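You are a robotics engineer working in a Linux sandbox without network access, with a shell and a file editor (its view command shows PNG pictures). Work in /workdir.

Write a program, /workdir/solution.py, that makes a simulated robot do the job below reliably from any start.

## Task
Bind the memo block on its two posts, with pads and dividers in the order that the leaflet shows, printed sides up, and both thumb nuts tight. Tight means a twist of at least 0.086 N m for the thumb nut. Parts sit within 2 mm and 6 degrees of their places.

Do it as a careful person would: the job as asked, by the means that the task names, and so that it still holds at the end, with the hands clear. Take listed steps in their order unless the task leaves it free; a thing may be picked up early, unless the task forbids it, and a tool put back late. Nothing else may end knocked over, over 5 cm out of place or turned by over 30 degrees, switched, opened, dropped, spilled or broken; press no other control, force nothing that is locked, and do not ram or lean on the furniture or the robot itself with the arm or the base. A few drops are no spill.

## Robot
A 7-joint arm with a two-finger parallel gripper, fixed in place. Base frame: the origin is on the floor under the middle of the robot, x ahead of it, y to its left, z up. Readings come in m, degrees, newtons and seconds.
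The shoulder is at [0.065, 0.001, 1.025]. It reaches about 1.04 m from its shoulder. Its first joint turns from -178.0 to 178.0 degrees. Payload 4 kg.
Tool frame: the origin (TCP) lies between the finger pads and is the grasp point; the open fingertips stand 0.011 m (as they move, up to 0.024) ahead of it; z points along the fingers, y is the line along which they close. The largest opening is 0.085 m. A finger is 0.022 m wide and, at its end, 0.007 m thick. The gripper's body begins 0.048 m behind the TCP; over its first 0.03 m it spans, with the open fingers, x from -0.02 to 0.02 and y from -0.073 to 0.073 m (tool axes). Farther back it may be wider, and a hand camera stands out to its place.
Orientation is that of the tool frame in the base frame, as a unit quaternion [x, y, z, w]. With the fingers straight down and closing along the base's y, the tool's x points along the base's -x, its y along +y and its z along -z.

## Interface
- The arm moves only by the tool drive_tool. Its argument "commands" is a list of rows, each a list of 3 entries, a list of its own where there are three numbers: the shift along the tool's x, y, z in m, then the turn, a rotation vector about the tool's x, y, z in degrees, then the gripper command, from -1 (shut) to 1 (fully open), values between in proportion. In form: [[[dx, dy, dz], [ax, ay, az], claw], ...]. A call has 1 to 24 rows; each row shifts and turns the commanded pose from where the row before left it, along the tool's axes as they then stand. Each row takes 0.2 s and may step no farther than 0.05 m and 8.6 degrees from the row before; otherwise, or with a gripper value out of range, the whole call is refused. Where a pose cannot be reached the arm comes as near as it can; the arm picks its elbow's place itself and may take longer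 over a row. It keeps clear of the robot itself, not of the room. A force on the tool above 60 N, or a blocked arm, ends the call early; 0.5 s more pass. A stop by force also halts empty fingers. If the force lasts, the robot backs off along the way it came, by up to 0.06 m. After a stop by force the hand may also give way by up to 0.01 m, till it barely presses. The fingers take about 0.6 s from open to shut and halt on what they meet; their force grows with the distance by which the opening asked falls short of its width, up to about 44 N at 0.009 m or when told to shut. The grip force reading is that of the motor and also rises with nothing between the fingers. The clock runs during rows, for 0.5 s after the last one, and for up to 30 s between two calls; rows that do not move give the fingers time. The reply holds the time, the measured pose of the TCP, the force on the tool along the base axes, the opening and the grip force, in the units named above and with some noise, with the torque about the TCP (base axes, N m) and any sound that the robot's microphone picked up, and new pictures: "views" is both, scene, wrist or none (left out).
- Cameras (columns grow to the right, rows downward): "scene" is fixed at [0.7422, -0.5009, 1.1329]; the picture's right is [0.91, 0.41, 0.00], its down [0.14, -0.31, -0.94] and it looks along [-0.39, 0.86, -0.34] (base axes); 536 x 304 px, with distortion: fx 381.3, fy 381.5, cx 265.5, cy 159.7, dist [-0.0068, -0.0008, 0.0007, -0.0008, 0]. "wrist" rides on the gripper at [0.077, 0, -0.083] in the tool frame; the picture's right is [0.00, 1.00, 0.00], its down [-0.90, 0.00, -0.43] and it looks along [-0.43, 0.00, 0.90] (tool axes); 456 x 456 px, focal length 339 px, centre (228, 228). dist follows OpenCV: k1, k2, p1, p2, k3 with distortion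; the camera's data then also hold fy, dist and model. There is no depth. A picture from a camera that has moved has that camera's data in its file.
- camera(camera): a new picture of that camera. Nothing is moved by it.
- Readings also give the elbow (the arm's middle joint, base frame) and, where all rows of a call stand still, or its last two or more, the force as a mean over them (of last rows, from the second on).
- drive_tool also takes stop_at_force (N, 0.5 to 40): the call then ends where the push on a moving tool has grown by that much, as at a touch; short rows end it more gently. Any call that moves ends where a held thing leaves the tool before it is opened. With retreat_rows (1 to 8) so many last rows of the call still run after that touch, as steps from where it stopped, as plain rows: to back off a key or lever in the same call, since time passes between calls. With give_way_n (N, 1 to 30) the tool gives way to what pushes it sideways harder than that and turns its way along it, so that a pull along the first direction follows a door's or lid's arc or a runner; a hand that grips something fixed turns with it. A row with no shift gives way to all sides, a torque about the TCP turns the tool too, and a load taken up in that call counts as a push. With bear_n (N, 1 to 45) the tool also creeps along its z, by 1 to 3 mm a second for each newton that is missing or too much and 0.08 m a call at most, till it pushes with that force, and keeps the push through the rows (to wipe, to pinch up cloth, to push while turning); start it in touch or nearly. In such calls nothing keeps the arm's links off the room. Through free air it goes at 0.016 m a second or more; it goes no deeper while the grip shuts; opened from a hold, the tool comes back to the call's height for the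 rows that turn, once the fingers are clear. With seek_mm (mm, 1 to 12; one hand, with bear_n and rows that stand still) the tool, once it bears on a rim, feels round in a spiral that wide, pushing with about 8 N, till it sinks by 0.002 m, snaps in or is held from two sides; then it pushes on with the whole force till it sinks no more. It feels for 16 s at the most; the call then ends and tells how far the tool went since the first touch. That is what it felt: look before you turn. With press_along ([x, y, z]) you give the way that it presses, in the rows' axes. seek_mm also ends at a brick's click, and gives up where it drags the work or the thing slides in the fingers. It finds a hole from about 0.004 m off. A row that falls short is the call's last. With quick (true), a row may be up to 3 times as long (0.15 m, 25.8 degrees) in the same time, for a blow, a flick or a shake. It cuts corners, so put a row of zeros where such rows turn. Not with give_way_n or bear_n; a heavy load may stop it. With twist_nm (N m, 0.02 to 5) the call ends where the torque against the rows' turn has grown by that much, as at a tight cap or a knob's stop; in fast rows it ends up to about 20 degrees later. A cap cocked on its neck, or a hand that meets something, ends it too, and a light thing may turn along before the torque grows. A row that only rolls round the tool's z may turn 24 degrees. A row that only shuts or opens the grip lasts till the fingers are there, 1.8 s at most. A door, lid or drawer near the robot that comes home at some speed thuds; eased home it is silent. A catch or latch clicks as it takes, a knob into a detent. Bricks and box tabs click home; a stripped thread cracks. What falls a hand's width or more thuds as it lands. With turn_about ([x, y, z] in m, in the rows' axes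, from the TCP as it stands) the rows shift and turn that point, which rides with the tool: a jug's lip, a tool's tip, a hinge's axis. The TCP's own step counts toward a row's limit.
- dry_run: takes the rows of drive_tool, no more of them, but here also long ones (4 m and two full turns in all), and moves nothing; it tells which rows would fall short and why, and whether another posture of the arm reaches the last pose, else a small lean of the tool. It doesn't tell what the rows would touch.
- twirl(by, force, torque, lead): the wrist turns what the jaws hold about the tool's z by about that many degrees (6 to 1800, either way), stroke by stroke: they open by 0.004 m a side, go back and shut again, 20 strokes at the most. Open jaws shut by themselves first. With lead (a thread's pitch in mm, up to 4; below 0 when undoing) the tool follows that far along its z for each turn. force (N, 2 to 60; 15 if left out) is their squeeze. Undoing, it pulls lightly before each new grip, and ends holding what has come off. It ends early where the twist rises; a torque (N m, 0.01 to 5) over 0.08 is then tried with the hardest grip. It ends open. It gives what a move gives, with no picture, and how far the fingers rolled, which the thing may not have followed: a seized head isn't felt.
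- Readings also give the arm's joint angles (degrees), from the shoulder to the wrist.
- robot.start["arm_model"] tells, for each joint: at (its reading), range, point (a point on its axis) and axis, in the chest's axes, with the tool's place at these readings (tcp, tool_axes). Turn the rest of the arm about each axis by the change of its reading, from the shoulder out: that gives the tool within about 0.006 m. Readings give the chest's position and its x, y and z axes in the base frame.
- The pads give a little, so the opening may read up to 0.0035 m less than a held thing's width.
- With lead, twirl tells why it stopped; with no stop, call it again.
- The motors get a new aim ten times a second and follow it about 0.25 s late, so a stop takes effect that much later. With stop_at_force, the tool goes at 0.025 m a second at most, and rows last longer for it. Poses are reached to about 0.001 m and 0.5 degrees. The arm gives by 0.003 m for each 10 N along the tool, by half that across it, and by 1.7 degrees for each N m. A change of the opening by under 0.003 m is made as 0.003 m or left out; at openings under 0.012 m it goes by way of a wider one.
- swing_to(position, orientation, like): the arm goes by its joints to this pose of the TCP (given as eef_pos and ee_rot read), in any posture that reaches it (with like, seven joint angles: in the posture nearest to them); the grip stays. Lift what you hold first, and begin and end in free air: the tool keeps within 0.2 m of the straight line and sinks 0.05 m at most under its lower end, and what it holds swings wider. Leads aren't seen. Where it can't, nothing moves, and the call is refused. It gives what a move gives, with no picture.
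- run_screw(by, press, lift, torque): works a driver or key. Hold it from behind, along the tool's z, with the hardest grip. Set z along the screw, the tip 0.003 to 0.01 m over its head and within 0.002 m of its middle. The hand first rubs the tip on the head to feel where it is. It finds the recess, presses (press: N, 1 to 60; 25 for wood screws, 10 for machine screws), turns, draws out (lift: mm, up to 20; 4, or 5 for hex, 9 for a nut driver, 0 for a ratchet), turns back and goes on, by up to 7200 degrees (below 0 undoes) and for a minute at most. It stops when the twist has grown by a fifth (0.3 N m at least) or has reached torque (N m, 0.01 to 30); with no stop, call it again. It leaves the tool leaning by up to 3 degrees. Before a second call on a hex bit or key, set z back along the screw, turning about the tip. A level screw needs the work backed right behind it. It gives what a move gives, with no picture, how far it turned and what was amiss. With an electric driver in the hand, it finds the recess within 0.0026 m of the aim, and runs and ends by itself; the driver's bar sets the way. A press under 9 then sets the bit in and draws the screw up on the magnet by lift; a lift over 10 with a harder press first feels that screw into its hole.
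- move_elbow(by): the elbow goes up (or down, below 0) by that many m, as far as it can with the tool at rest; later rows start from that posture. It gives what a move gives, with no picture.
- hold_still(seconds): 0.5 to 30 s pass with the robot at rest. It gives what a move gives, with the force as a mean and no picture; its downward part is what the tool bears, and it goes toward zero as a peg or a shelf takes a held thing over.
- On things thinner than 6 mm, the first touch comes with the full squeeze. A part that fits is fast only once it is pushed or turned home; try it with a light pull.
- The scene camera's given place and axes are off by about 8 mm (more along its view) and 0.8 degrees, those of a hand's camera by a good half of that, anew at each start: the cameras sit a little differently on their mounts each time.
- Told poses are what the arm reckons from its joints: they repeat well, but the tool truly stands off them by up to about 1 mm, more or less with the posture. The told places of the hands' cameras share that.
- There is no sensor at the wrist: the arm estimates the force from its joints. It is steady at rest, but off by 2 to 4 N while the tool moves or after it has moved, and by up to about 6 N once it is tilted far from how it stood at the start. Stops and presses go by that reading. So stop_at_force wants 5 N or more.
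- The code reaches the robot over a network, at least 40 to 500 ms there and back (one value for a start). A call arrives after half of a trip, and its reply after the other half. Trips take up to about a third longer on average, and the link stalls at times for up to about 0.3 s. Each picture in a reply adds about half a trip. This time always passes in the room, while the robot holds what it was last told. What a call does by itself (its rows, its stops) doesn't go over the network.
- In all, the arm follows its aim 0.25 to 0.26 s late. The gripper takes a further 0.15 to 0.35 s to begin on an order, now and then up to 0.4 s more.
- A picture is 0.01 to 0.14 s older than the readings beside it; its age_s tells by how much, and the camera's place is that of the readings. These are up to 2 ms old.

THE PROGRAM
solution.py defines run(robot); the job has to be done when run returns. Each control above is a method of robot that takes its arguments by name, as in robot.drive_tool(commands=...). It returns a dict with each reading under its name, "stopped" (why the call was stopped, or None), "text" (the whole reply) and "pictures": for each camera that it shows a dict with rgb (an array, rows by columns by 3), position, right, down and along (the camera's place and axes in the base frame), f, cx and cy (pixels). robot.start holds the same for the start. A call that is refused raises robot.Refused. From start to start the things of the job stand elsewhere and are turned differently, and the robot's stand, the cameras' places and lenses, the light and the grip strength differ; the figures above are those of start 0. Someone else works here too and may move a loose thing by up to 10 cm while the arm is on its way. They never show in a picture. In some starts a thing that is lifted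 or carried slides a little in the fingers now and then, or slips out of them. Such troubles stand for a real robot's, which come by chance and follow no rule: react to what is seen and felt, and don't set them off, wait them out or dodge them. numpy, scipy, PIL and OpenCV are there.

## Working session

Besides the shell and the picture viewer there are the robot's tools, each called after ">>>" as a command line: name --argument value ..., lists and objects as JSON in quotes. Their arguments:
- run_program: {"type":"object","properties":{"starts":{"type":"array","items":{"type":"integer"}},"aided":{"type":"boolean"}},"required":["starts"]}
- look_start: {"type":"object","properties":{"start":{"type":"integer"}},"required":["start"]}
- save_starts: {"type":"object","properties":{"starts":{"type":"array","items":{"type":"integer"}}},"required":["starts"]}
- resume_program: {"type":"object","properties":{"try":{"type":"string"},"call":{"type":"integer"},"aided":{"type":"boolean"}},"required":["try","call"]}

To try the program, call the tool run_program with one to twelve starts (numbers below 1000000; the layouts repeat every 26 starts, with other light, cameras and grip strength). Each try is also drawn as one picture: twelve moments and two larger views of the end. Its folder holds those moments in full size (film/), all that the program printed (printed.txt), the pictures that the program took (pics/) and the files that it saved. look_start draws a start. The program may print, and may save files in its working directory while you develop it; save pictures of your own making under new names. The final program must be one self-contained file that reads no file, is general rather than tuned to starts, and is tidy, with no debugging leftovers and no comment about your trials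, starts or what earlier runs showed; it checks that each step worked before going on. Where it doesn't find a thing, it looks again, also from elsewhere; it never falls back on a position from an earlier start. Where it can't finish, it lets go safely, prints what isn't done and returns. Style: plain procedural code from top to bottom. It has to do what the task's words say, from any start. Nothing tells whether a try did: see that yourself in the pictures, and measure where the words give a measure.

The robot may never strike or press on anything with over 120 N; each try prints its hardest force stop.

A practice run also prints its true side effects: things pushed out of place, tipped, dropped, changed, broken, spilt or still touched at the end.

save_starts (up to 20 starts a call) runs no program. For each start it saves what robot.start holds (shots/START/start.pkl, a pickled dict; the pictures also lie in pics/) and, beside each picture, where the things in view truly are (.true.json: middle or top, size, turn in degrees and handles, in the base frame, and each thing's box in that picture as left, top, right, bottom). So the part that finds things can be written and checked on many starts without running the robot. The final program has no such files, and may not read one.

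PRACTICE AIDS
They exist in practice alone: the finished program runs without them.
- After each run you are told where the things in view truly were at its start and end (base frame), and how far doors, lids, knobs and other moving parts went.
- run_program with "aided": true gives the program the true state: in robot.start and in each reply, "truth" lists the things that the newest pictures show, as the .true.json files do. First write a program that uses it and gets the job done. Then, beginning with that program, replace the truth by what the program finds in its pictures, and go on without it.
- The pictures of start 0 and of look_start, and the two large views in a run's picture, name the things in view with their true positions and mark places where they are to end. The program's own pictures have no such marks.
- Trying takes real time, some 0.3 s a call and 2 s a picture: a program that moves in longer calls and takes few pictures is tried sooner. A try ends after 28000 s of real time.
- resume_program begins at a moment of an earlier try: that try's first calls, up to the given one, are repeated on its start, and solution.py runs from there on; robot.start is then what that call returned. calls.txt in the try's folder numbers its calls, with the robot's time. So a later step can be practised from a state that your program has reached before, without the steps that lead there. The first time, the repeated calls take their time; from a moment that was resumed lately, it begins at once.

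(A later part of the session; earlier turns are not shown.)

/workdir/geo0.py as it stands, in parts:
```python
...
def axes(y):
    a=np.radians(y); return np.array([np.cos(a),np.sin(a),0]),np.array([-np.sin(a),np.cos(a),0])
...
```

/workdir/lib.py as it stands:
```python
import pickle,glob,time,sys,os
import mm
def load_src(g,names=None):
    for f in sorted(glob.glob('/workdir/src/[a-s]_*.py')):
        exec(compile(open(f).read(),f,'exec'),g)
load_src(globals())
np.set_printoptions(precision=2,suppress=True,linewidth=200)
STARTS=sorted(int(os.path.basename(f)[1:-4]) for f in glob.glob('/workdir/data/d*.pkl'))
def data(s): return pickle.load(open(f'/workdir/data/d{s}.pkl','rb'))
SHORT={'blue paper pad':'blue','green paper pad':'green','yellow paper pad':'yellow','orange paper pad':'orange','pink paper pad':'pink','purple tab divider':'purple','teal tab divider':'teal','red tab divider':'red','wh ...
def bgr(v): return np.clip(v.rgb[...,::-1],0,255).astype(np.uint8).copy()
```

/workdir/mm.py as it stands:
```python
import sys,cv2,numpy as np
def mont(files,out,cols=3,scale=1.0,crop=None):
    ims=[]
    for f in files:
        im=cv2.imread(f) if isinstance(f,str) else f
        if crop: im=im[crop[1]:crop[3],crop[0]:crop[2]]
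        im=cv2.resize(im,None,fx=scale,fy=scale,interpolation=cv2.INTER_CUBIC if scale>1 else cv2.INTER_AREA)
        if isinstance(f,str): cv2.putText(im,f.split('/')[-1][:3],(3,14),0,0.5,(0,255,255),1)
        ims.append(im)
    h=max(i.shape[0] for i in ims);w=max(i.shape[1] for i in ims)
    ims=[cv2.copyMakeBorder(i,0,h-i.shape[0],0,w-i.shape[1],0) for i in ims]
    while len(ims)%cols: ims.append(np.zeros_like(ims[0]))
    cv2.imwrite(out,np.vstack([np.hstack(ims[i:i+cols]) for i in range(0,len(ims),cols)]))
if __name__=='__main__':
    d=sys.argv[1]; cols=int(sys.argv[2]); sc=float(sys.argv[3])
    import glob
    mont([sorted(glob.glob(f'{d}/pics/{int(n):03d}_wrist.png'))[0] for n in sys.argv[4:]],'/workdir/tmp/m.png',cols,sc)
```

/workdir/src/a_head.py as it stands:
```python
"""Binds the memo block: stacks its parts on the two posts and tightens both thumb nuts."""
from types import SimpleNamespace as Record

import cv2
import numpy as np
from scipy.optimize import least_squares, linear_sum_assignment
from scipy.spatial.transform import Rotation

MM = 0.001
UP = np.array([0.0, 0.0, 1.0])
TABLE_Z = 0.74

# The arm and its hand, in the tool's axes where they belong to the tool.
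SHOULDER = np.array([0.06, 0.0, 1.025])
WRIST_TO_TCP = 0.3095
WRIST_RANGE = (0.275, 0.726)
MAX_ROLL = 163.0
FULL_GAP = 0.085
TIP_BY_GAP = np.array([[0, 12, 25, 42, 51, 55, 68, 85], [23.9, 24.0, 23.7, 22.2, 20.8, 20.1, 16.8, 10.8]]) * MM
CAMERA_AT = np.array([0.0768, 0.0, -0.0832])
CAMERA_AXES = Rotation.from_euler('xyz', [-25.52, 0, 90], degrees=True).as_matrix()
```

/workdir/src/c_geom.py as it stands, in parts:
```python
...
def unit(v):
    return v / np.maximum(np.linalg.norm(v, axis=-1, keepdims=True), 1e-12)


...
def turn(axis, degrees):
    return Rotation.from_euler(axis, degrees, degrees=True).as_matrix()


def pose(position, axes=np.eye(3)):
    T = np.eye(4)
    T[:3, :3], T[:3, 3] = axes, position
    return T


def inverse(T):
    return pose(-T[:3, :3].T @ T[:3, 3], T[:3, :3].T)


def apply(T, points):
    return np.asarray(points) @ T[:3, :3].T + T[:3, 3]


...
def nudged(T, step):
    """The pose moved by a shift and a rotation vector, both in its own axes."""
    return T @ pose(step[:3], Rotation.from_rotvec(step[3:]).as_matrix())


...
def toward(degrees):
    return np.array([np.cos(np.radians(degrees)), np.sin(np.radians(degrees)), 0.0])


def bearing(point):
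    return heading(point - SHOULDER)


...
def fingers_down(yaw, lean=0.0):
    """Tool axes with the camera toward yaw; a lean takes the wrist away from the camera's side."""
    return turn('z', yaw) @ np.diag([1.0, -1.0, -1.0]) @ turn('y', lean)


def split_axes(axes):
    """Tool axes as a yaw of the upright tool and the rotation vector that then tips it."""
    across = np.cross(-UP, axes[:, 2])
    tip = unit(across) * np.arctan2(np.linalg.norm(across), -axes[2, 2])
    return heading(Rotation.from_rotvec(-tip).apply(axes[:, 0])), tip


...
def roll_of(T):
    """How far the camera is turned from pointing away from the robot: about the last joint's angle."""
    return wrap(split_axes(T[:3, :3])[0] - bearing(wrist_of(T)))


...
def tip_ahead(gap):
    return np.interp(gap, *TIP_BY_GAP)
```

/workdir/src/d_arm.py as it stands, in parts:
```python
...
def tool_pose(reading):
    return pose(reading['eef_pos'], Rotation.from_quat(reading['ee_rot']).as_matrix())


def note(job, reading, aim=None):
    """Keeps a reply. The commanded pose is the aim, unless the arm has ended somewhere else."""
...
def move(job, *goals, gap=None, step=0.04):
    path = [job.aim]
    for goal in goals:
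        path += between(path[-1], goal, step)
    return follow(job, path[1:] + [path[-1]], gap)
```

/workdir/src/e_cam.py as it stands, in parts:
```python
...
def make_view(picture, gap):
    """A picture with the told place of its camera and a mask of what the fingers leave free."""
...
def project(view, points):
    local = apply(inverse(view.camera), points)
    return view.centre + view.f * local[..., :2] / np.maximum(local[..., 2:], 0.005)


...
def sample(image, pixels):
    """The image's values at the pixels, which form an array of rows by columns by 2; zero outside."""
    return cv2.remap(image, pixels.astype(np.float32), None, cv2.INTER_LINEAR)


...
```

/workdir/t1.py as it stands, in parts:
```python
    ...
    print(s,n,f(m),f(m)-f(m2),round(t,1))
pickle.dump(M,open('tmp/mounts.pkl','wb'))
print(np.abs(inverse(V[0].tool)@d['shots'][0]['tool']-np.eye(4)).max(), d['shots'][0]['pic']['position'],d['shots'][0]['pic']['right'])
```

View /workdir/tmp/m.png

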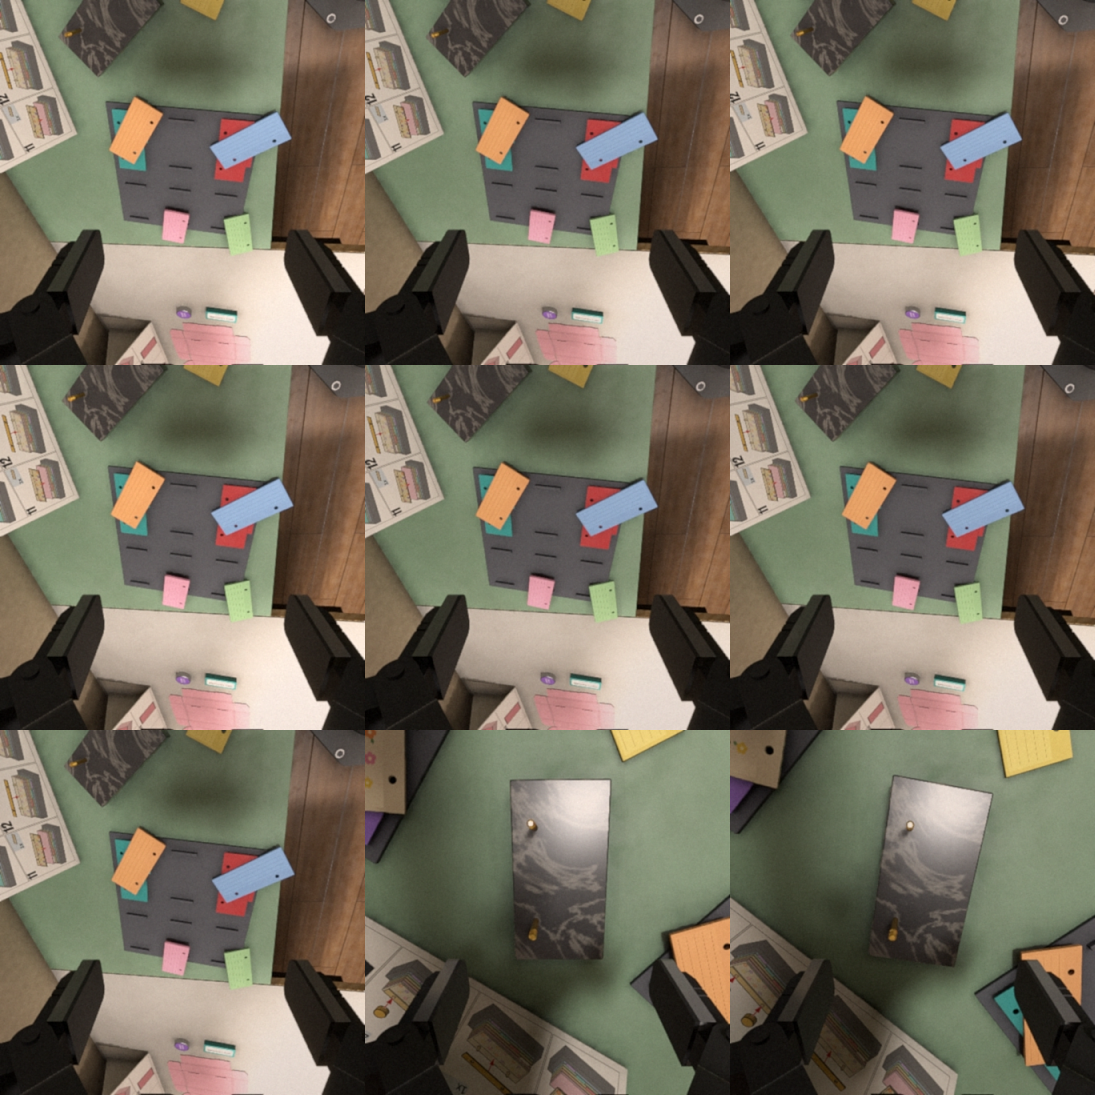

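```bash
cd /workdir && python3 - <<'E'
from lib import *
for s in list(range(26)):
    st=pickle.load(open(f'shots/{s}/start.pkl','rb'))
    if s==0: print(list(st.keys())); print([(np.round(j['range']),) for j in st['arm_model']['joints']] if 'joints' in st['arm_model'] else st['arm_model'])
    T=tool_pose(st); k=[k for k in st if 'joint' in k][0]
    print(s,T[:3,3],np.array(st[k]).round(0),round(roll_of(T)),round(bearing(T[:3,3])))
d=data(115)
for x in d['shots'][:12]:
    T=x['tool']; print(x['tag'],T[:3,3],round(roll_of(T)),split_axes(T[:3,:3]))
E
```

```text
['stopped', 'text', 'clock', 'eef_pos', 'ee_rot', 'contact_force', 'ft_torque', 'finger_gap', 'grip_force', 'joint angles', 'elbow', 'chest position', 'chest axes', 'pictures', 'arm_model']
{'at': [96.99, 10.18, -2.68, 91.77, 0.48, 78.07, 80.32], 'range': [[-175.0, 175.0], [-126.0, 126.0], [-175.0, 175.0], [2.0, 145.0], [-175.0, 175.0], [-117.0, 117.0], [-175.0, 175.0]], 'point': [[0.06, 0.0, -0.1284], [0.0653, 0.0007, 0.0], [0.0671, 0.0383, 0.2071], [0.0563, 0.0742, 0.4142], [0.0156, 0.2741, 0.3711], [-0.0021, 0.3762, 0.3492], [-0.0022, 0.3762, 0.1817]], 'axis': [[0.0, 0.0, 1.0], [-0.9926, -0.1216, 0.0], [0.0215, -0.1755, -0.9843], [-0.9859, -0.1671, 0.0083], [0.1652, -0.9643, 0.2069], [-0.9856, -0.1688, 0.0], [0.0, 0.0002, 1.0]], 'slides': [False, False, False, False, False, False, False], 'tcp': [-0.0022, 0.3762, 0.0397], 'tool_axes': [[-1.0, -0.0008, 0.0], [-0.0008, 1.0, -0.0002], [0.0, -0.0002, -1.0]]}
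0 [-0.    0.38  1.06] [97. 10. -3. 92.  0. 78. 80.] 81 99
1 [0.09 0.45 1.03] [83. 21. -4. 85.  1. 75. 93.] 94 86
2 [0.5  0.23 1.  ] [ 10.  31. -31.  79.  16.  75. 139.] 152 28
3 [-0.11  0.45  1.03] [ 93.  27. -28.  78.  12.  78.  59.] 69 111
4 [0.06 0.46 1.04] [89. 21. -2. 82.  1. 77. 90.] 90 90
5 [0.22 0.41 1.  ] [ 64.  20.  -6.  92.   2.  68. 109.] 111 69
6 [0.31 0.34 1.07] [ 53.  15.  -2.  84.   0.  80. 126.] 126 54
7 [0.25 0.39 1.08] [ 61.  16.  -5.  80.   1.  83. 115.] 116 64
8 [0.33 0.4  1.01] [ 56.  25.   1.  80.  -0.  74. 125.] 124 56
9 [0.43 0.2  1.07] [  6.  18. -30.  83.   9.  81. 143.] 152 28
10 [0.38 0.25 0.99] [ 26.  18. -15.  97.   5.  66. 138.] 143 37
11 [0.28 0.37 1.07] [ 56.  16.  -5.  83.   1.  81. 119.] 120 60
12 [0.44 0.12 1.04] [-26.  25. -63.  91.  22.  78. 140.] 163 17
13 [-0.06  0.42  1.03] [ 88.  21. -26.  86.   9.  75.  65.] 74 106
14 [0.38 0.25 1.  ] [ 26.  16. -16.  96.   5.  68. 136.] 141 38
15 [0.29 0.33 1.  ] [ 55.  15.  -0.  99.   0.  67. 125.] 125 55
16 [0.29 0.38 1.04] [ 58.  19.  -0.  83.   0.  77. 121.] 121 59
17 [0.5  0.19 1.  ] [ -0.  31. -39.  81.  19.  75. 141.] 157 23
18 [0.22 0.39 1.  ] [ 67.  17.  -0.  94.   0.  69. 112.] 112 68
19 [-0.    0.46  1.05] [94. 22. -4. 78.  2. 80. 81.] 82 98
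20 [0.38 0.19 1.03] [  2.  12. -35.  99.   8.  71. 142.] 150 30
21 [0.41 0.17 0.99] [ -6.  20. -42. 100.  14.  66. 140.] 154 26
22 [0.05 0.43 1.07] [91. 16. -0. 83.  0. 80. 88.] 88 92
23 [0.42 0.14 1.01] [-16.  19. -50.  98.  16.  70. 142.] 158 21
24 [0.2  0.41 1.06] [ 69.  18.  -2.  82.   1.  81. 109.] 109 71
25 [-0.03  0.37  1.07] [ 86.  12. -21.  89.   4.  80.  72.] 77 103
survey [0.43 0.12 1.09] -108 (np.float64(-96.86726072490104), array([ 0.19, -0.18,  0.  ]))
survey [0.43 0.12 1.09] -108 (np.float64(-96.86726072490104), array([ 0.18, -0.19,  0.  ]))
survey [0.43 0.12 1.09] -107 (np.float64(-96.37779324994601), array([ 0.19, -0.19,  0.  ]))
survey [0.43 0.12 1.09] -108 (np.float64(-96.30068363195267), array([ 0.18, -0.19,  0.  ]))
survey [0.43 0.12 1.09] -107 (np.float64(-96.30068363195267), array([ 0.18, -0.19,  0.  ]))
leaflet [0.43 0.12 1.09] -107 (np.float64(-95.81059784982018), array([ 0.18, -0.21,  0.  ]))
base [0.43 0.12 1.09] -107 (np.float64(-95.64718774594209), array([ 0.18, -0.21,  0.  ]))
base [0.62 0.07 0.87] -156 (np.float64(-145.97243965975954), array([-0.12,  0.17,  0.  ]))
base [0.61 0.07 0.87] -145 (np.float64(-135.99105707548802), array([-0.11,  0.15,  0.  ]))
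thumb nut [0.61 0.06 0.89] -145 (np.float64(-135.99105707548802), array([-0.11,  0.15,  0.  ]))
thumb nut 2 [0.61 0.06 0.89] -145 (np.float64(-136.03414524905418), array([-0.1 ,  0.15,  0.  ]))
brass binding strip [0.6  0.05 0.89] -143 (np.float64(-135.00813094972298), array([-0.11,  0.14,  0.  ]))
```

```bash
cd /workdir && python3 - <<'E'
from lib import *
print(data(115)['start']['joint angles'])
for s in STARTS:
    if s==115: continue
    d=data(s); o=[]
    for x in d['shots']:
        v=make_view(x['pic'],x['gap']); E=inverse(v.tool)@x['tool']
        o.append(np.linalg.norm(E[:3,3])*1000)
    print(s,np.round(o,1)[:22])
p=d['shots'][0]['pic']; print(repr(p['position']),list(p['position']),list(p['right']),list(d['shots'][0]['tool'][:3,3]))
E
```

```text
[126.8, -42.9, 78.6, 86.7, 42.6, 100.1, 137.1]
104 [0.3 0.3 0.4 0.6 0.3 0.4 0.4 0.4 0.1 0.5 0.4 0.1 0.5 0.4 0.5 0.5 0.3 0.3 0.4 0.7 0.4 0.3]
105 [0.5 0.5 0.5 0.5 0.9 0.5 0.5 0.2 0.6 0.3 0.3 0.7 0.1 0.3 0.3 0.6 0.3 0.4 0.5 0.5 0.3 0.5]
107 [0.8 0.8 0.7 0.8 0.8 1.1 0.4 0.5 0.6 0.9 0.2 0.9 0.4 0.5 0.4 0.6 0.6 0.7 0.3 0.7 0.9 0.8]
109 [0.6 0.8 0.6 0.6 0.5 0.8 0.5 0.6 0.8 0.7 0.4 0.3 0.2 0.8 0.5 0.2 0.3 0.5 0.5 0.6 0.4 0.5]
112 [0.3 0.3 0.5 0.6 0.6 0.4 0.5 0.7 0.9 0.3 0.8 1.  0.3 0.3 0.6 0.6 0.8 0.6 0.5 0.2 0.6 0.5]
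113 [0.4 0.5 0.2 0.3 0.5 0.7 0.3 0.6 0.1 0.4 0.8 0.3 0.3 0.5 0.6 0.3 0.3 0.1 0.8 0.4 0.5 0.3]
116 [0.5 0.1 0.1 0.6 0.3 0.3 0.7 0.2 0.6 0.7 0.6 0.3 0.3 0.3 0.6 0.3 0.4 0.4 0.7 0.3 0.4 0.3]
118 [0.4 0.3 0.6 0.7 0.5 0.7 0.5 0.8 0.5 0.5 0.9 0.7 0.5 0.7 0.9 0.4 1.3 1.  0.8 0.8 0.7 0.8]
122 [0.7 0.4 0.7 0.4 0.4 0.4 0.3 0.4 0.3 0.3 0.5 0.2 0.1 0.2 0.6 0.4 0.2 0.3 0.2 0.4 0.1 0.4]
123 [0.3 0.1 0.2 0.4 0.2 0.8 0.3 0.8 0.4 0.3 0.4 0.5 0.4 0.5 0.1 0.2 0.4 0.4 0.4 0.3 0.5 0.6]
129 [0.2 0.6 0.4 0.3 0.5 0.5 0.4 0.5 0.2 0.3 0.2 0.4 0.7 0.4 0.6 0.4 0.6 0.1 0.6 0.5 0.3 0.3]
array([0.08, 0.46, 1.22]) [np.float64(0.0755), np.float64(0.4598), np.float64(1.2202)] [np.float64(0.9995), np.float64(-0.0312), np.float64(0.001)] [np.float64(0.0754), np.float64(0.454), np.float64(1.1073)]
```

```bash
cd /workdir && cat > src/t_creep.py <<'E'

def run(robot):
    job=Record(robot=robot,gap=FULL_GAP); note(job,robot.start)
    def cam(p,yaw,lean):
        R=fingers_down(yaw,lean); return pose(np.array(p)-R@CAMERA_AT,R)
    np.set_printoptions(precision=2,suppress=True,linewidth=200)
    G=cam(SHOULDER*[1,1,0]+toward(40)*0.46+UP*1.22,40,40)
    r=robot.swing_to(position=G[:3,3].tolist(),orientation=Rotation.from_matrix(G[:3,:3]).as_quat().tolist(),like=[40,-10,0,90,0,60,0]); note(job,r,G)
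    print(r['joint angles'],r['clock'],(job.tool[:3,3]-G[:3,3])*1000)
    for G in (cam(SHOULDER*[1,1,0]+toward(20)*0.46+UP*1.22,20,40),cam([0.5,0.1,0.97],100,16),cam([0.5,0.13,0.93],100,16)):
        move(job,G); print('move',(job.tool[:3,3]-G[:3,3])*1000,job.reading['clock'])
        for i in range(4):
            r=robot.drive_tool(commands=[[[0,0,0],[0,0,0],1]],views='wrist'); T=tool_pose(r); v=make_view(r['pictures']['wrist'],0.085)
            E=inverse(T)@v.told
            print((T[:3,3]-G[:3,3])*1000,np.degrees(Rotation.from_matrix(G[:3,:3].T@T[:3,:3]).as_rotvec()),E[:3,3]*1000,Rotation.from_matrix(E[:3,:3]).as_euler('xyz',degrees=True),r['clock'])
E
cat src/a_head.py src/c_geom.py src/d_arm.py src/e_cam.py src/t_creep.py > solution.py
```

```text
(no output)
```

>>> run_program --starts '[115]'

```text
start 115: the program ran to its end; ended at 26 s after 16 calls; force stops 0; side effects: none; picture: runs/016_start115/film.png
truly, at the start (base frame, m): memo block base middle [0.586, 0.048, 0.773], turned -146.0 degrees; blue paper pad middle [0.398, 0.246, 0.757], turned 27.0 degrees; purple tab divider middle [0.622, -0.155, 0.754], turned -91.0 degrees; green paper pad middle [0.419, 0.479, 0.751], turned 94.0 degrees; teal tab divider middle [0.603, 0.236, 0.754], turned -100.0 degrees; yellow paper pad middle [0.433, 0.001, 0.742], turned 60.0 degrees; red tab divider middle [0.421, 0.267, 0.754], turned -100.0 degrees; orange paper pad middle [0.592, 0.217, 0.757], turned 52.0 degrees; white tab divider middle [0.619, -0.305, 0.754], turned -91.0 degrees; pink paper pad middle [0.559, 0.455, 0.754], turned 74.0 degrees; floral memo cover middle [0.574, -0.131, 0.753], turned 29.0 degrees; brass binding strip middle [0.439, -0.301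, 0.754], turned -91.0 degrees; thumb nut middle [0.473, -0.408, 0.746], turned 40.0 degrees; thumb nut middle [0.445, -0.102, 0.752], turned -135.0 degrees; cover board middle [0.533, -0.228, 0.746], turned -91.0 degrees; memo block leaflet middle [0.809, 0.008, 0.873], turned -89.0 degrees
truly, at the end (base frame, m): memo block base middle [0.586, 0.048, 0.773], turned -146.0 degrees; blue paper pad middle [0.398, 0.246, 0.757], turned 27.0 degrees; purple tab divider middle [0.622, -0.155, 0.754], turned -91.0 degrees; green paper pad middle [0.419, 0.479, 0.751], turned 94.0 degrees; teal tab divider middle [0.603, 0.236, 0.754], turned -100.0 degrees; yellow paper pad middle [0.433, 0.001, 0.742], turned 60.0 degrees; red tab divider middle [0.421, 0.267, 0.754], turned -100.0 degrees; orange paper pad middle [0.592, 0.217, 0.757], turned 52.0 degrees; white tab divider middle [0.619, -0.305, 0.754], turned -91.0 degrees; pink paper pad middle [0.559, 0.455, 0.754], turned 74.0 degrees; floral memo cover middle [0.574, -0.131, 0.753], turned 29.0 degrees; brass binding strip middle [0.439, -0.301, 0.754], turned -91.0 degrees; thumb nut middle [0.473, -0.408, 0.746], turned 40.0 degrees; thumb nut middle [0.445, -0.102, 0.752], turned -135.0 degrees; pad board middle [0.528, 0.325, 0.746], turned -100.0 degrees; memo block leaflet middle [0.809, 0.008, 0.873], turned -89.0 degrees
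[24.6, -5.7, -13.5, 113.9, -4.1, 31.6, 4.1] 7.4 [-0.28 -0.54  0.4 ]
move [ 0.17 -0.7  -0.2 ] 9.2
[-0.13 -0.2   0.  ] [ 0.09 -0.2   0.07] [ 76.76   0.26 -83.26] [-25.41   0.02  89.96] 10.1
[-0.13 -0.2   0.  ] [ 0.09 -0.2   0.07] [ 76.76   0.26 -83.26] [-25.42   0.02  89.97] 11.1
[-0.13 -0.3   0.  ] [ 0.09 -0.2   0.07] [ 76.72   0.16 -83.16] [-25.42   0.02  89.97] 12.0
[-0.13 -0.2   0.  ] [ 0.09 -0.2   0.07] [ 76.76   0.26 -83.26] [-25.42   0.02  89.97] 13.0
move [ 0.16 -0.18 -0.15] 17.1
[ 0.36 -0.08  0.35] [ 0.09  0.16 -0.23] [ 77.01  -0.3  -83.05] [-25.49   0.06  90.04] 18.0
[ 0.36 -0.08  0.25] [ 0.09  0.16 -0.23] [ 77.04  -0.3  -83.14] [-25.48   0.06  90.05] 19.0
[ 0.36 -0.08  0.25] [ 0.09  0.16 -0.23] [ 77.04  -0.3  -83.14] [-25.48   0.05  90.05] 19.9
[ 0.36 -0.08  0.25] [ 0.09  0.16 -0.23] [ 77.04  -0.3  -83.14] [-25.48   0.06  90.05] 20.9
move [ 0.06  0.02 -0.25] 22.2
[ 0.26 -0.28  0.05] [ 0.09  0.16 -0.23] [ 76.79  -0.14 -83.11] [-25.48   0.07  90.04] 23.1
[ 0.16 -0.28 -0.05] [ 0.09  0.16 -0.23] [ 76.68  -0.05 -83.15] [-25.48   0.05  90.05] 24.1
[ 0.16 -0.28 -0.05] [ 0.09  0.16 -0.23] [ 76.8   -0.04 -83.21] [-25.48   0.05  90.04] 25.0
[ 0.16 -0.28 -0.05] [ 0.09  0.16 -0.23] [ 76.8   -0.04 -83.21] [-25.48   0.06  90.04] 25.9
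```

```bash
cd /workdir && rm data/d115.pkl
cat > t2.py <<'E'
from lib import *
M=pickle.load(open('tmp/mounts.pkl','rb'))
E=[]
C={}
for s in STARTS:
    d=data(s)
    for x in d['shots']:
        v=make_view(x['pic'],x['gap']); v.camera=nudged(v.told,M[s][1])
        e=inverse(x['tool'])@v.told; E.append(np.r_[e[:3,3]*1000,Rotation.from_matrix(e[:3,:3]).as_euler('xyz',degrees=True)])
        sm=cv2.GaussianBlur(v.rgb,(0,0),1.0)
        L=np.log(sm+6); ch=np.dstack([L[...,0]-L[...,1],L[...,2]-L[...,1],L[...,1]])
        g=(ch[...,0]<-0.08)&(ch[...,2]>4.3)&(ch[...,1]<-0.1)&(ch[...,0]>-0.4)&(ch[...,1]>-0.5)
        if x['tag']=='survey': C.setdefault((s,'table'),[]).append(ch[g][::50])
        for t in d['truth']:
            n=SHORT.get(t['name'],'board' if 'board' in t['name'] else None)
            if not n: continue
            sz=np.array(t['size'][:2])/2*0.7
            P=np.random.uniform(-1,1,(300,3))*[*sz,0]@turn('z',t['yaw']).T+t['centre']+UP*{'base':-0.007,'nut':0.006}.get(n,0.001)
            ok=np.ones(300,bool)
            for o in d['truth']:
                if o is not t and o['name'] in SHORT and (o['centre'][2]>t['centre'][2]-0.002 or n=='board' or 'divider' in t['name'] or n=='strip') and not ('divider' in o['name'] and n!='board'):
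                    q=(P-o['centre'])@turn('z',o['yaw']); ok&=~((abs(q[:,0])<o['size'][0]/2+0.008)&(abs(q[:,1])<o['size'][1]/2+0.008))
            uv=project(v,P); ok&=(uv.min(1)>5)&(uv.max(1)<450)&(uv[:,1]<270)
            if ok.sum()>20: C.setdefault((s,n),[]).append(sample(ch,uv[ok][None])[0])
print(np.mean(E,0),np.std(E,0))
C={k:np.vstack(v) for k,v in C.items()}
pickle.dump(C,open('tmp/col.pkl','wb'))
for s in STARTS: print(s,np.median(C[s,'table'],0),np.median(C[s,'board'],0),np.median(C[s,'white'],0))
for n in ['table','board']+list(SHORT.values()):
    A=np.vstack([C[s,n]-np.median(C[s,'table'],0) for s in STARTS if (s,n) in C])
    print(n.ljust(7),*[np.percentile(A[:,i],[2,16,50,84,98]) for i in range(3)])
im=np.zeros((900,1300,3),np.uint8)
cols=dict(table=(90,140,90),board=(90,90,90),blue=(255,160,90),green=(80,255,120),yellow=(0,255,255),orange=(0,140,255),pink=(200,160,255),purple=(255,60,160),teal=(200,200,0),red=(0,0,255),white=(255,255,255),cover=(150,200,220),strip=(0,150,170),nut=(0,80,140),base=(120,60,60))
for n,c in cols.items():
    A=np.vstack([C[s,n]-np.median(C[s,'table'],0) for s in STARTS if (s,n) in C]); A=A[np.random.permutation(len(A))[:6000]]
    u=np.clip((A[:,0]+1.3)*400,0,1299).astype(int); w=np.clip((1.2-A[:,1])*360,0,899).astype(int); im[w,u]=c
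    m=np.median(A,0); cv2.putText(im,n,(int((m[0]+1.3)*400)+25,int((1.2-m[1])*360)-15),0,0.5,c,1)
cv2.imwrite('tmp/m.png',im)
E
python3 t2.py
```

```text
[ 76.99   0.03 -83.27 -25.48   0.02  90.  ] [0.28 0.31 0.24 0.07 0.07 0.07]
104 [-0.15 -0.16  5.11] [-0.01  0.05  4.63] [ 0.01 -0.01  5.44]
105 [-0.17 -0.17  5.16] [-0.03  0.04  4.71] [-0.01 -0.02  5.51]
107 [-0.17 -0.14  5.2 ] [-0.03  0.07  4.71] [ 0.01 -0.02  5.45]
109 [-0.22 -0.15  5.  ] [-0.08  0.06  4.49] [-0.04 -0.01  5.37]
112 [-0.23 -0.14  5.07] [-0.09  0.07  4.57] [-0.04 -0.    5.44]
113 [-0.18 -0.16  5.15] [-0.04  0.05  4.65] [-0.   -0.01  5.52]
116 [-0.17 -0.14  5.26] [-0.03  0.07  4.8 ] [ 0.   -0.    5.54]
118 [-0.11 -0.19  5.18] [0.03 0.02 4.73] [ 0.05 -0.03  5.5 ]
122 [-0.15 -0.17  5.07] [-0.    0.04  4.58] [ 0.02 -0.02  5.37]
123 [-0.15 -0.22  5.2 ] [-0.01 -0.02  4.83] [ 0.   -0.06  5.5 ]
129 [-0.16 -0.21  5.08] [-0.02 -0.    4.53] [ 0.01 -0.07  5.37]
table   [-0.03 -0.01  0.    0.02  0.05] [-0.09 -0.02  0.    0.02  0.04] [-0.61 -0.18  0.    0.1   0.24]
board   [0.13 0.13 0.14 0.15 0.22] [0.12 0.2  0.21 0.22 0.22] [-1.54 -0.75 -0.48 -0.39 -0.28]
blue    [-0.06 -0.05 -0.04 -0.01  0.04] [0.23 0.31 0.34 0.37 0.38] [-0.99 -0.64  0.07  0.21  0.31]
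green   [-0.06 -0.05 -0.03 -0.01  0.03] [-0.3  -0.19 -0.13 -0.11 -0.07] [-0.82 -0.4   0.16  0.31  0.36]
yellow  [0.14 0.2  0.25 0.31 0.36] [-0.59 -0.5  -0.42 -0.3  -0.18] [-0.77 -0.43  0.19  0.34  0.4 ]
orange  [0.23 0.35 0.44 0.52 0.6 ] [-0.37 -0.28 -0.21 -0.17 -0.12] [-1.08 -0.47  0.08  0.18  0.29]
pink    [0.35 0.4  0.47 0.55 0.62] [0.16 0.22 0.26 0.27 0.28] [-1.06 -0.72 -0.08  0.12  0.24]
purple  [0.39 0.41 0.43 0.47 0.53] [0.59 0.63 0.66 0.68 0.7 ] [-1.4  -1.11 -0.41 -0.26 -0.14]
teal    [-0.66 -0.63 -0.58 -0.53 -0.47] [0.02 0.08 0.14 0.14 0.15] [-1.06 -0.76  0.    0.08  0.21]
red     [0.95 1.01 1.05 1.16 1.29] [-0.02  0.09  0.17  0.19  0.2 ] [-2.04 -1.68 -0.86 -0.66 -0.58]
white   [0.12 0.16 0.17 0.19 0.22] [0.09 0.11 0.14 0.16 0.22] [-0.35 -0.03  0.31  0.39  0.45]
cover   [0.13 0.18 0.21 0.28 0.48] [-0.35 -0.06  0.02  0.1   0.34] [-0.71 -0.28  0.19  0.35  0.42]
strip   [0.15 0.17 0.3  0.35 0.45] [-0.74 -0.56 -0.45 -0.09  0.17] [-1.47 -0.27  0.2   0.37  0.42]
nut     [0.15 0.22 0.36 0.43 0.48] [-0.86 -0.73 -0.59 -0.35  0.14] [-1.31 -1.   -0.15  0.3   0.45]
base    [0.15 0.16 0.18 0.2  0.3 ] [-0.12  0.1   0.14  0.17  0.18] [-1.81 -1.02 -0.63 -0.22  0.36]
```

View /workdir/tmp/m.png

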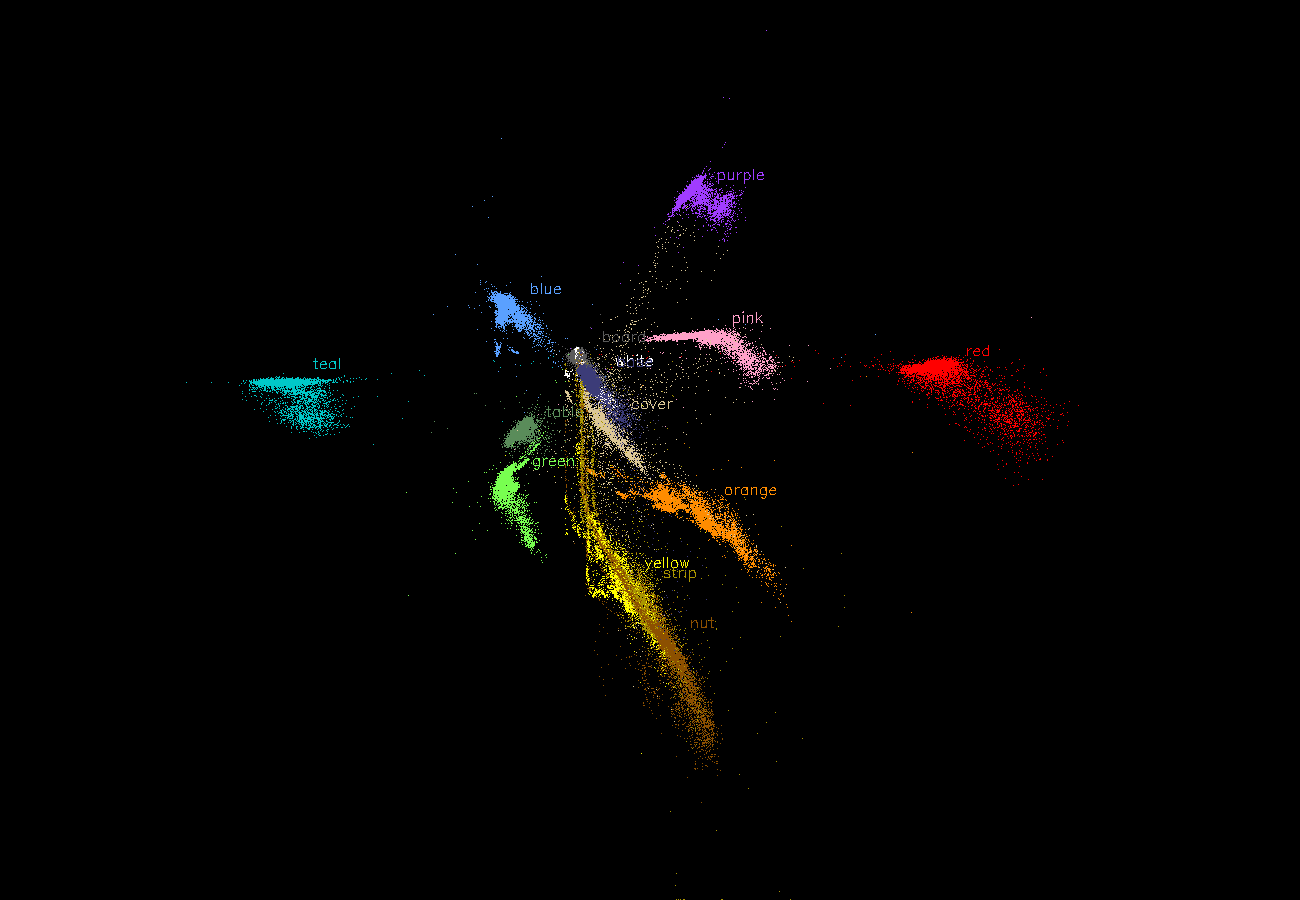

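```bash
cd /workdir && python3 - <<'E'
from lib import *
C=pickle.load(open('tmp/col.pkl','rb'))
for n in ['table','board']+list(SHORT.values()):
    A=np.vstack([C[s,n]-np.median(C[s,'table'],0) for s in STARTS if (s,n) in C]); A=A[np.argsort(A[:,2])]; N=len(A)
    print(n.ljust(7),*[np.median(A[int(a*N):int(b*N)],0) for a,b in((0.002,0.02),(0.05,0.15),(0.2,0.4),(0.55,0.8),(0.85,0.95),(0.98,0.999))])
d=data(104); S=d['shots']
ims=[bgr(make_view(S[i]['pic'],0.08))[y:y+150,x:x+150] for i,x,y in((6,220,100),(7,150,170),(8,100,80),(12,150,60),(20,150,120),(34,140,60))]
D=pickle.load(open('data/mech12.pkl','rb'))
ims+=[bgr(make_view(D[i]['pic'],0.08))[y:y+300,x:x+300][::2,::2] for i,x,y in ((1,80,80),(11,80,80))]
mm.mont(ims,'tmp/m.png',4,2.6)
E
```

```text
table   [ 0.03 -0.02 -0.69] [ 0.01 -0.01 -0.28] [-0.01 -0.   -0.07] [-0.    0.    0.05] [0.   0.01 0.13] [-0.   -0.01  0.28]
board   [ 0.24  0.1  -1.65] [ 0.16  0.19 -0.95] [ 0.14  0.21 -0.56] [ 0.14  0.21 -0.43] [ 0.14  0.21 -0.36] [ 0.14  0.21 -0.25]
blue    [ 0.05  0.27 -1.04] [ 0.    0.31 -0.77] [-0.04  0.36 -0.23] [-0.04  0.34  0.16] [-0.04  0.33  0.23] [-0.04  0.3   0.35]
green   [ 0.02 -0.27 -0.87] [-0.01 -0.21 -0.57] [-0.04 -0.16 -0.06] [-0.04 -0.12  0.26] [-0.02 -0.11  0.34] [-0.03 -0.11  0.37]
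yellow  [ 0.36 -0.61 -0.88] [ 0.34 -0.55 -0.56] [ 0.27 -0.46 -0.08] [ 0.22 -0.38  0.29] [ 0.19 -0.29  0.36] [ 0.17 -0.25  0.4 ]
orange  [ 0.62 -0.39 -1.15] [ 0.55 -0.3  -0.69] [ 0.48 -0.26 -0.17] [ 0.38 -0.2   0.14] [ 0.35 -0.18  0.2 ] [ 0.18 -0.11  0.33]
pink    [ 0.59  0.17 -1.09] [ 0.57  0.2  -0.84] [ 0.51  0.26 -0.4 ] [0.43 0.27 0.07] [0.4  0.27 0.15] [0.35 0.26 0.27]
purple  [ 0.53  0.62 -1.44] [ 0.5   0.62 -1.25] [ 0.44  0.67 -0.75] [ 0.42  0.66 -0.31] [ 0.41  0.66 -0.24] [ 0.41  0.65 -0.13]
teal    [-0.52  0.02 -1.14] [-0.53  0.05 -0.9 ] [-0.58  0.13 -0.21] [-0.6   0.14  0.05] [-0.59  0.14  0.1 ] [-0.54  0.14  0.24]
red     [ 1.29  0.03 -2.07] [ 1.22  0.04 -1.85] [ 1.06  0.15 -1.27] [ 1.04  0.18 -0.71] [ 1.01  0.18 -0.63] [ 0.99  0.18 -0.57]
white   [ 0.2   0.1  -0.41] [ 0.19  0.11 -0.11] [0.18 0.12 0.15] [0.16 0.15 0.36] [0.17 0.15 0.41] [0.18 0.15 0.46]
cover   [ 0.35 -0.04 -0.82] [ 0.28 -0.06 -0.42] [ 0.23  0.01 -0.03] [0.2  0.04 0.29] [0.17 0.07 0.37] [0.2  0.05 0.45]
strip   [ 0.47 -0.33 -1.81] [ 0.38 -0.61 -0.69] [ 0.33 -0.53  0.07] [ 0.25 -0.39  0.31] [ 0.16 -0.08  0.39] [ 0.16 -0.09  0.43]
nut     [ 0.44 -0.85 -1.44] [ 0.44 -0.77 -1.06] [ 0.4  -0.65 -0.69] [ 0.34 -0.55  0.07] [ 0.18 -0.26  0.35] [ 0.16 -0.15  0.47]
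base    [ 0.26  0.04 -1.93] [ 0.22  0.08 -1.28] [ 0.18  0.15 -0.77] [ 0.18  0.13 -0.43] [ 0.16  0.17 -0.03] [0.17 0.17 0.4 ]
```

View /workdir/tmp/m.png

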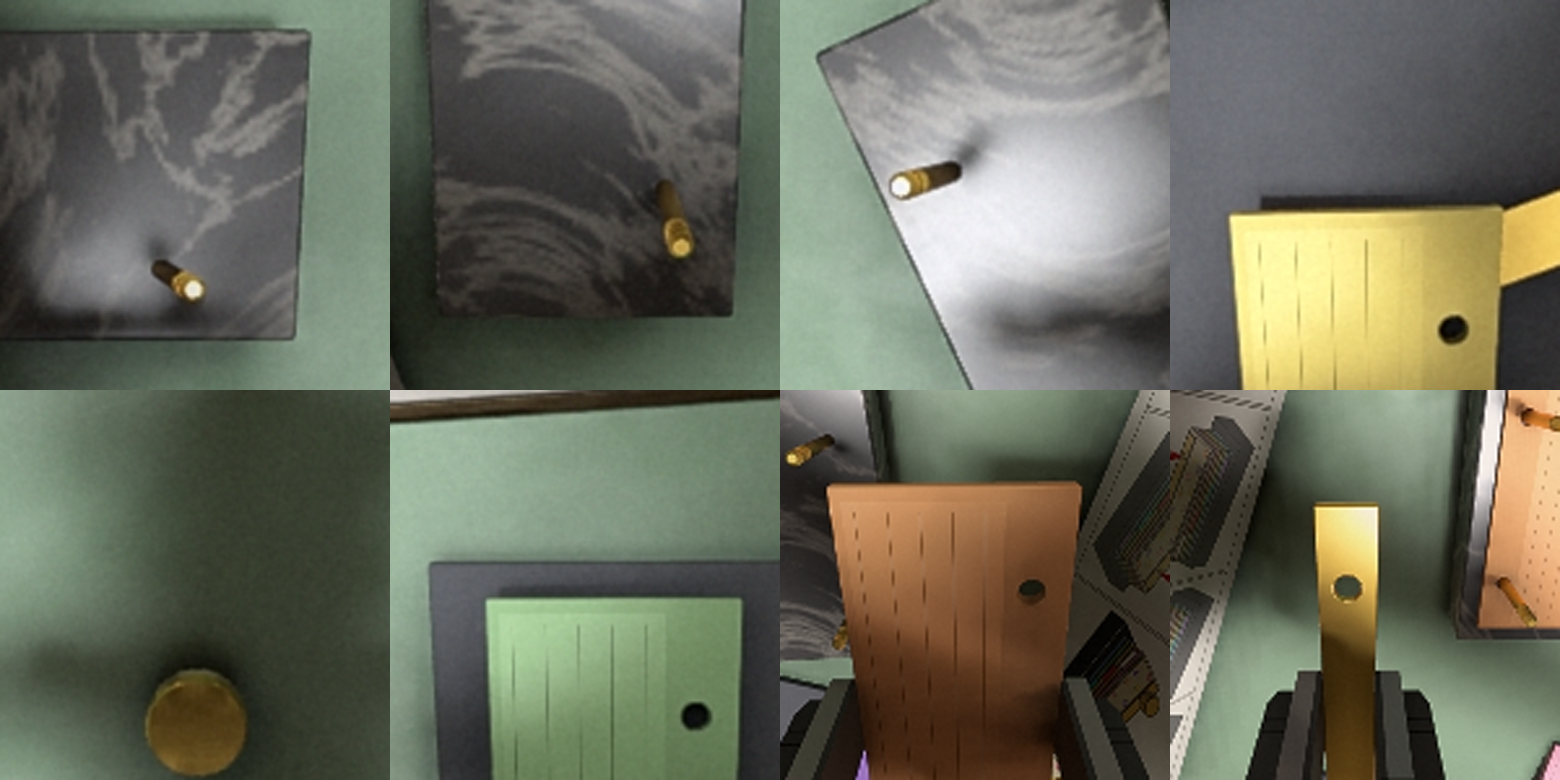

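```bash
cd /workdir && sed -i 's/^CAMERA_AT = .*/CAMERA_AT = np.array([0.077, 0.0, -0.0833])/; s/\[-25.52, 0, 90\]/[-25.48, 0, 90]/' src/a_head.py && cat > src/b_things.py <<'E'

# Colours from shade to full light, as log(red / green), log(blue / green) and log(green), less those of the table.
COLOURS = {
    'table': [(0.08, -0.07, -1.5), (0.02, -0.02, -0.6), (0.0, 0.0, -0.1), (0.0, 0.0, 0.3)],
    'grey': [(0.25, 0.05, -2.2), (0.19, 0.13, -1.1), (0.16, 0.18, -0.6), (0.15, 0.19, -0.2)],
    'white': [(0.22, 0.07, -0.5), (0.18, 0.12, 0.1), (0.17, 0.15, 0.4), (0.17, 0.15, 0.7)],
    'wood': [(0.55, -0.15, -1.7), (0.5, -0.12, -1.0), (0.45, -0.08, -0.6), (0.45, -0.08, -0.5)],
    'blue': [(0.06, 0.25, -1.3), (0.0, 0.31, -0.8), (-0.04, 0.35, -0.1), (-0.04, 0.31, 0.45)],
    'green': [(0.03, -0.29, -1.2), (-0.01, -0.21, -0.6), (-0.04, -0.15, 0.0), (-0.03, -0.11, 0.5)],
    'yellow': [(0.38, -0.63, -1.1), (0.33, -0.54, -0.5), (0.24, -0.41, 0.2), (0.16, -0.24, 0.5)],
    'orange': [(0.63, -0.4, -1.3), (0.54, -0.3, -0.6), (0.4, -0.21, 0.1), (0.24, -0.13, 0.4)],
    'pink': [(0.6, 0.16, -1.3), (0.54, 0.23, -0.6), (0.43, 0.27, 0.1), (0.3, 0.26, 0.35)],
    'purple': [(0.55, 0.6, -1.8), (0.49, 0.63, -1.2), (0.43, 0.67, -0.6), (0.41, 0.65, 0.0)],
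    'teal': [(-0.5, 0.0, -1.5), (-0.53, 0.05, -0.9), (-0.59, 0.14, -0.1), (-0.55, 0.14, 0.3)],
    'red': [(1.28, 0.02, -2.4), (1.2, 0.05, -1.8), (1.06, 0.15, -1.2), (0.99, 0.18, -0.4)],
    'cream': [(0.33, -0.1, -1.0), (0.28, -0.06, -0.4), (0.22, 0.02, 0.1), (0.17, 0.07, 0.55)],
    'brass': [(0.45, -0.8, -1.9), (0.42, -0.72, -0.9), (0.34, -0.55, 0.05), (0.17, -0.1, 0.5)],
}
LABELS = list(COLOURS)
PADS = ('blue', 'green', 'yellow', 'orange', 'pink')
TAB_MIDDLES = {'white': -0.042, 'red': -0.014, 'teal': 0.014, 'purple': 0.042}
POST_X, POST_Y, POST_TOP = 0.036, 0.018, 0.0405
HOLE_Y = 0.017
E
cat > src/f_shapes.py <<'E'


# ---------------------------------------------------------------- the things of the job

def straight_rim(start, end, spacing):
    """Points along an edge that has the thing on its left, and their outward normals."""
    start, end = np.array([*start, 0.0]), np.array([*end, 0.0])
    count = max(2, int(np.linalg.norm(end - start) / spacing))
    points = start + np.linspace(0, 1, count + 2)[1:-1, None] * (end - start)
    return np.c_[points, np.tile(unit(np.cross(end - start, UP)), (count, 1))]


def round_rim(middle, radius, count, outward):
    spokes = np.array([toward(a) for a in np.arange(count) * 360 / count])
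    return np.c_[np.array([*middle, 0.0]) + radius * spokes, spokes * outward]


def make_thing(name, colours, size, holes=(), bore=0.0031, tab=None):
    """A flat thing. Its pose is that of the middle of its top face; x is its length, and holes lie toward +y."""
    x, y = size[0] / 2, size[1] / 2
    bulge = [] if tab is None else [(tab - 0.012, -y), (tab - 0.012, -y - 0.008), (tab + 0.012, -y - 0.008), (tab + 0.012, -y)]
    corners = [(-x, -y), *bulge, (x, -y), (x, y), (-x, y)]
    rim = [straight_rim(a, b, x / 20) for a, b in zip(corners, corners[1:] + corners[:1])]
    if name == 'nut':
        rim = [round_rim((0, 0), x, 48, 1)]
    return Record(name=name, colours=[LABELS.index(c) for c in colours], half=np.array([x, y]), thick=size[2], tab=tab,
                  holes=np.array([(*h, 0.0) for h in holes]), rim=np.vstack(rim), pose=None,
                  bores=np.vstack([np.zeros((0, 6))] + [round_rim(h, bore, 16, -1) for h in holes]))


def make_parts():
    """The flat parts that go on the posts, by name."""
    holes = [(-POST_X, HOLE_Y), (POST_X, HOLE_Y)]
    parts = [make_thing(colour, [colour] + ['brass'] * (colour == 'yellow'), (0.12, 0.052, 0.004), holes) for colour in PADS]
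    parts += [make_thing(colour, [colour], (0.12, 0.052, 0.002), holes, tab=tab) for colour, tab in TAB_MIDDLES.items()]
    parts += [make_thing('cover', ['cream'], (0.12, 0.052, 0.0024), holes),
              make_thing('strip', BRASSY, (0.112, 0.014, 0.002), [(-POST_X, 0), (POST_X, 0)], bore=0.0033)]
    return {part.name: part for part in parts}


def grid(half, spacing):
    """Points that fill a rectangle about the origin, as rows by columns by 3."""
    x, y = (np.linspace(-h, h, 2 * int(round(h / spacing)) + 1) for h in half)
    return np.dstack([*np.meshgrid(x, y), np.zeros((len(y), len(x)))])


def corners_of(low, high):
    return np.array([(x, y, z) for x in (low[0], high[0]) for y in (low[1], high[1]) for z in (low[2], high[2])])


def box_of(thing, T):
    below = thing.half + [0, 0.008 * (thing.tab is not None)]
    return apply(T, corners_of([*-below, -thing.thick], [*thing.half, 0]))


def finger_boxes(gap):
    """The corners of the boxes that hold the fingers, in the tool's axes."""
    tip, inner = tip_ahead(gap), gap / 2
    boxes = [corners_of((-0.011, inner, tip - 0.038), (0.011, inner + 0.007, tip)),
             corners_of((-0.011, inner + 0.007, tip - 0.045), (0.011, inner + 0.018, tip - 0.014)),
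             corners_of((-0.019, inner - 0.004, tip - 0.075), (0.019, inner + 0.028, tip - 0.04))]
    return boxes + [box * [1, -1, 1] for box in boxes]
E
sed -i "s/^LABELS = list(COLOURS)/LABELS = list(COLOURS) + ['glare']\nBRASSY = ('brass', 'yellow', 'glare')/" src/b_things.py
cat > src/g_see.py <<'E'


# ---------------------------------------------------------------- colours

def log_colours(view):
    levels = np.log(cv2.GaussianBlur(view.rgb, (0, 0), 0.7) + 6)
    return np.dstack([levels[..., 0] - levels[..., 1], levels[..., 2] - levels[..., 1], levels[..., 1]])


def table_colour(views):
    """The green of the table in this light: the commonest greenish colour of the views."""
    pixels = np.vstack([log_colours(view)[::4, ::4].reshape(-1, 3) for view in views])
    pixels = pixels[(pixels[:, 0] < -0.04) & (pixels[:, 1] < -0.04) & (pixels[:, 2] > 4.0)]
    colour = np.median(pixels, axis=0)
    return np.median(pixels[np.linalg.norm(pixels[:, :2] - colour[:2], axis=1) < 0.06], axis=0)


def label_view(view, table):
    """Gives each pixel its odds of showing each colour."""
    red, blue, level = np.moveaxis(log_colours(view) - table.astype(np.float32), 2, 0)
    spread = 0.036 + 0.02 * np.clip(-level, 0, 2)
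    odds = []
    for name, shades in COLOURS.items():
        reds, blues, levels = np.array(shades).T
        off = np.hypot(red - np.interp(level, levels, reds), blue - np.interp(level, levels, blues))
        off = off / spread / (1 + 1.2 * np.hypot(reds[2] - 0.1, blues[2] - 0.05) * (name != 'green'))
        beyond = (level - np.clip(level, levels[0], levels[-1])) / 0.12
        odds.append(((1 + (off ** 2 + beyond ** 2) / 6) ** -4).astype(np.float32))
    odds = np.array(odds) / (np.sum(odds, axis=0) + 0.004)
    glare = np.clip((np.sort(view.rgb, axis=2)[..., 1] - 243) / 8, 0, 1) * np.clip((view.rgb.min(axis=2) - 190) / 30, 0, 1)
    view.odds = np.round(np.concatenate([odds, glare[None]]) * 255).astype(np.uint8)


def odds_of(view, colours):
    return np.minimum(view.odds[colours].sum(axis=0, dtype=np.float32) / 255, 1)


def clear_of(view, boxes):
    """A mask of the pixels that neither the fingers nor these boxes hide."""
    mask = np.ones(view.rgb.shape[:2], np.uint8)
    for box in [apply(view.camera @ inverse(pose(CAMERA_AT, CAMERA_AXES)), b) for b in finger_boxes(view.gap)] + list(boxes):
        front = box[apply(inverse(view.camera), box)[:, 2] > 0.02]
        if len(front) > 2:
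            cv2.fillConvexPoly(mask, cv2.convexHull(np.clip(project(view, front), -9999, 9999).astype(np.int32)), 0)
    return mask.astype(np.float32)
E
python3 - <<'E'
from lib import *
M=pickle.load(open('tmp/mounts.pkl','rb'))
PAL=np.array([(90,140,90),(70,70,70),(255,255,255),(30,60,100),(255,160,90),(80,255,120),(0,255,255),(0,140,255),(200,160,255),(255,60,160),(200,200,0),(0,0,255),(150,200,220),(0,130,150)],np.float32)
ims=[]
for s,ids in ((113,(0,3,15,21,33)),(118,(1,4,6,12,20))):
    d=data(s); V=[make_view(x['pic'],x['gap']) for x in d['shots']]; tc=table_colour(V[:5]); print(tc); a=[];b=[]
    for i in ids:
        v=V[i]; v.camera=nudged(v.told,M[s][1]); t=time.time(); label_view(v,tc); t=time.time()-t
        im=bgr(v); 
        mask=np.ones((456,456),np.uint8)
        for box in finger_boxes(v.gap): cv2.polylines(im,[cv2.convexHull(project(v,apply(v.tool,box)).astype(np.int32))],True,(0,255,255))
        a.append(im); b.append((np.tensordot(v.odds[:-1].astype(np.float32)/255,PAL,(0,0))).clip(0,255).astype(np.uint8))
    ims+=a+b
print(t)
mm.mont(ims,'tmp/m.png',5,0.7)
E
```

```text
[-0.18 -0.16  5.15]
[-0.11 -0.19  5.17]
0.11887168884277344
```

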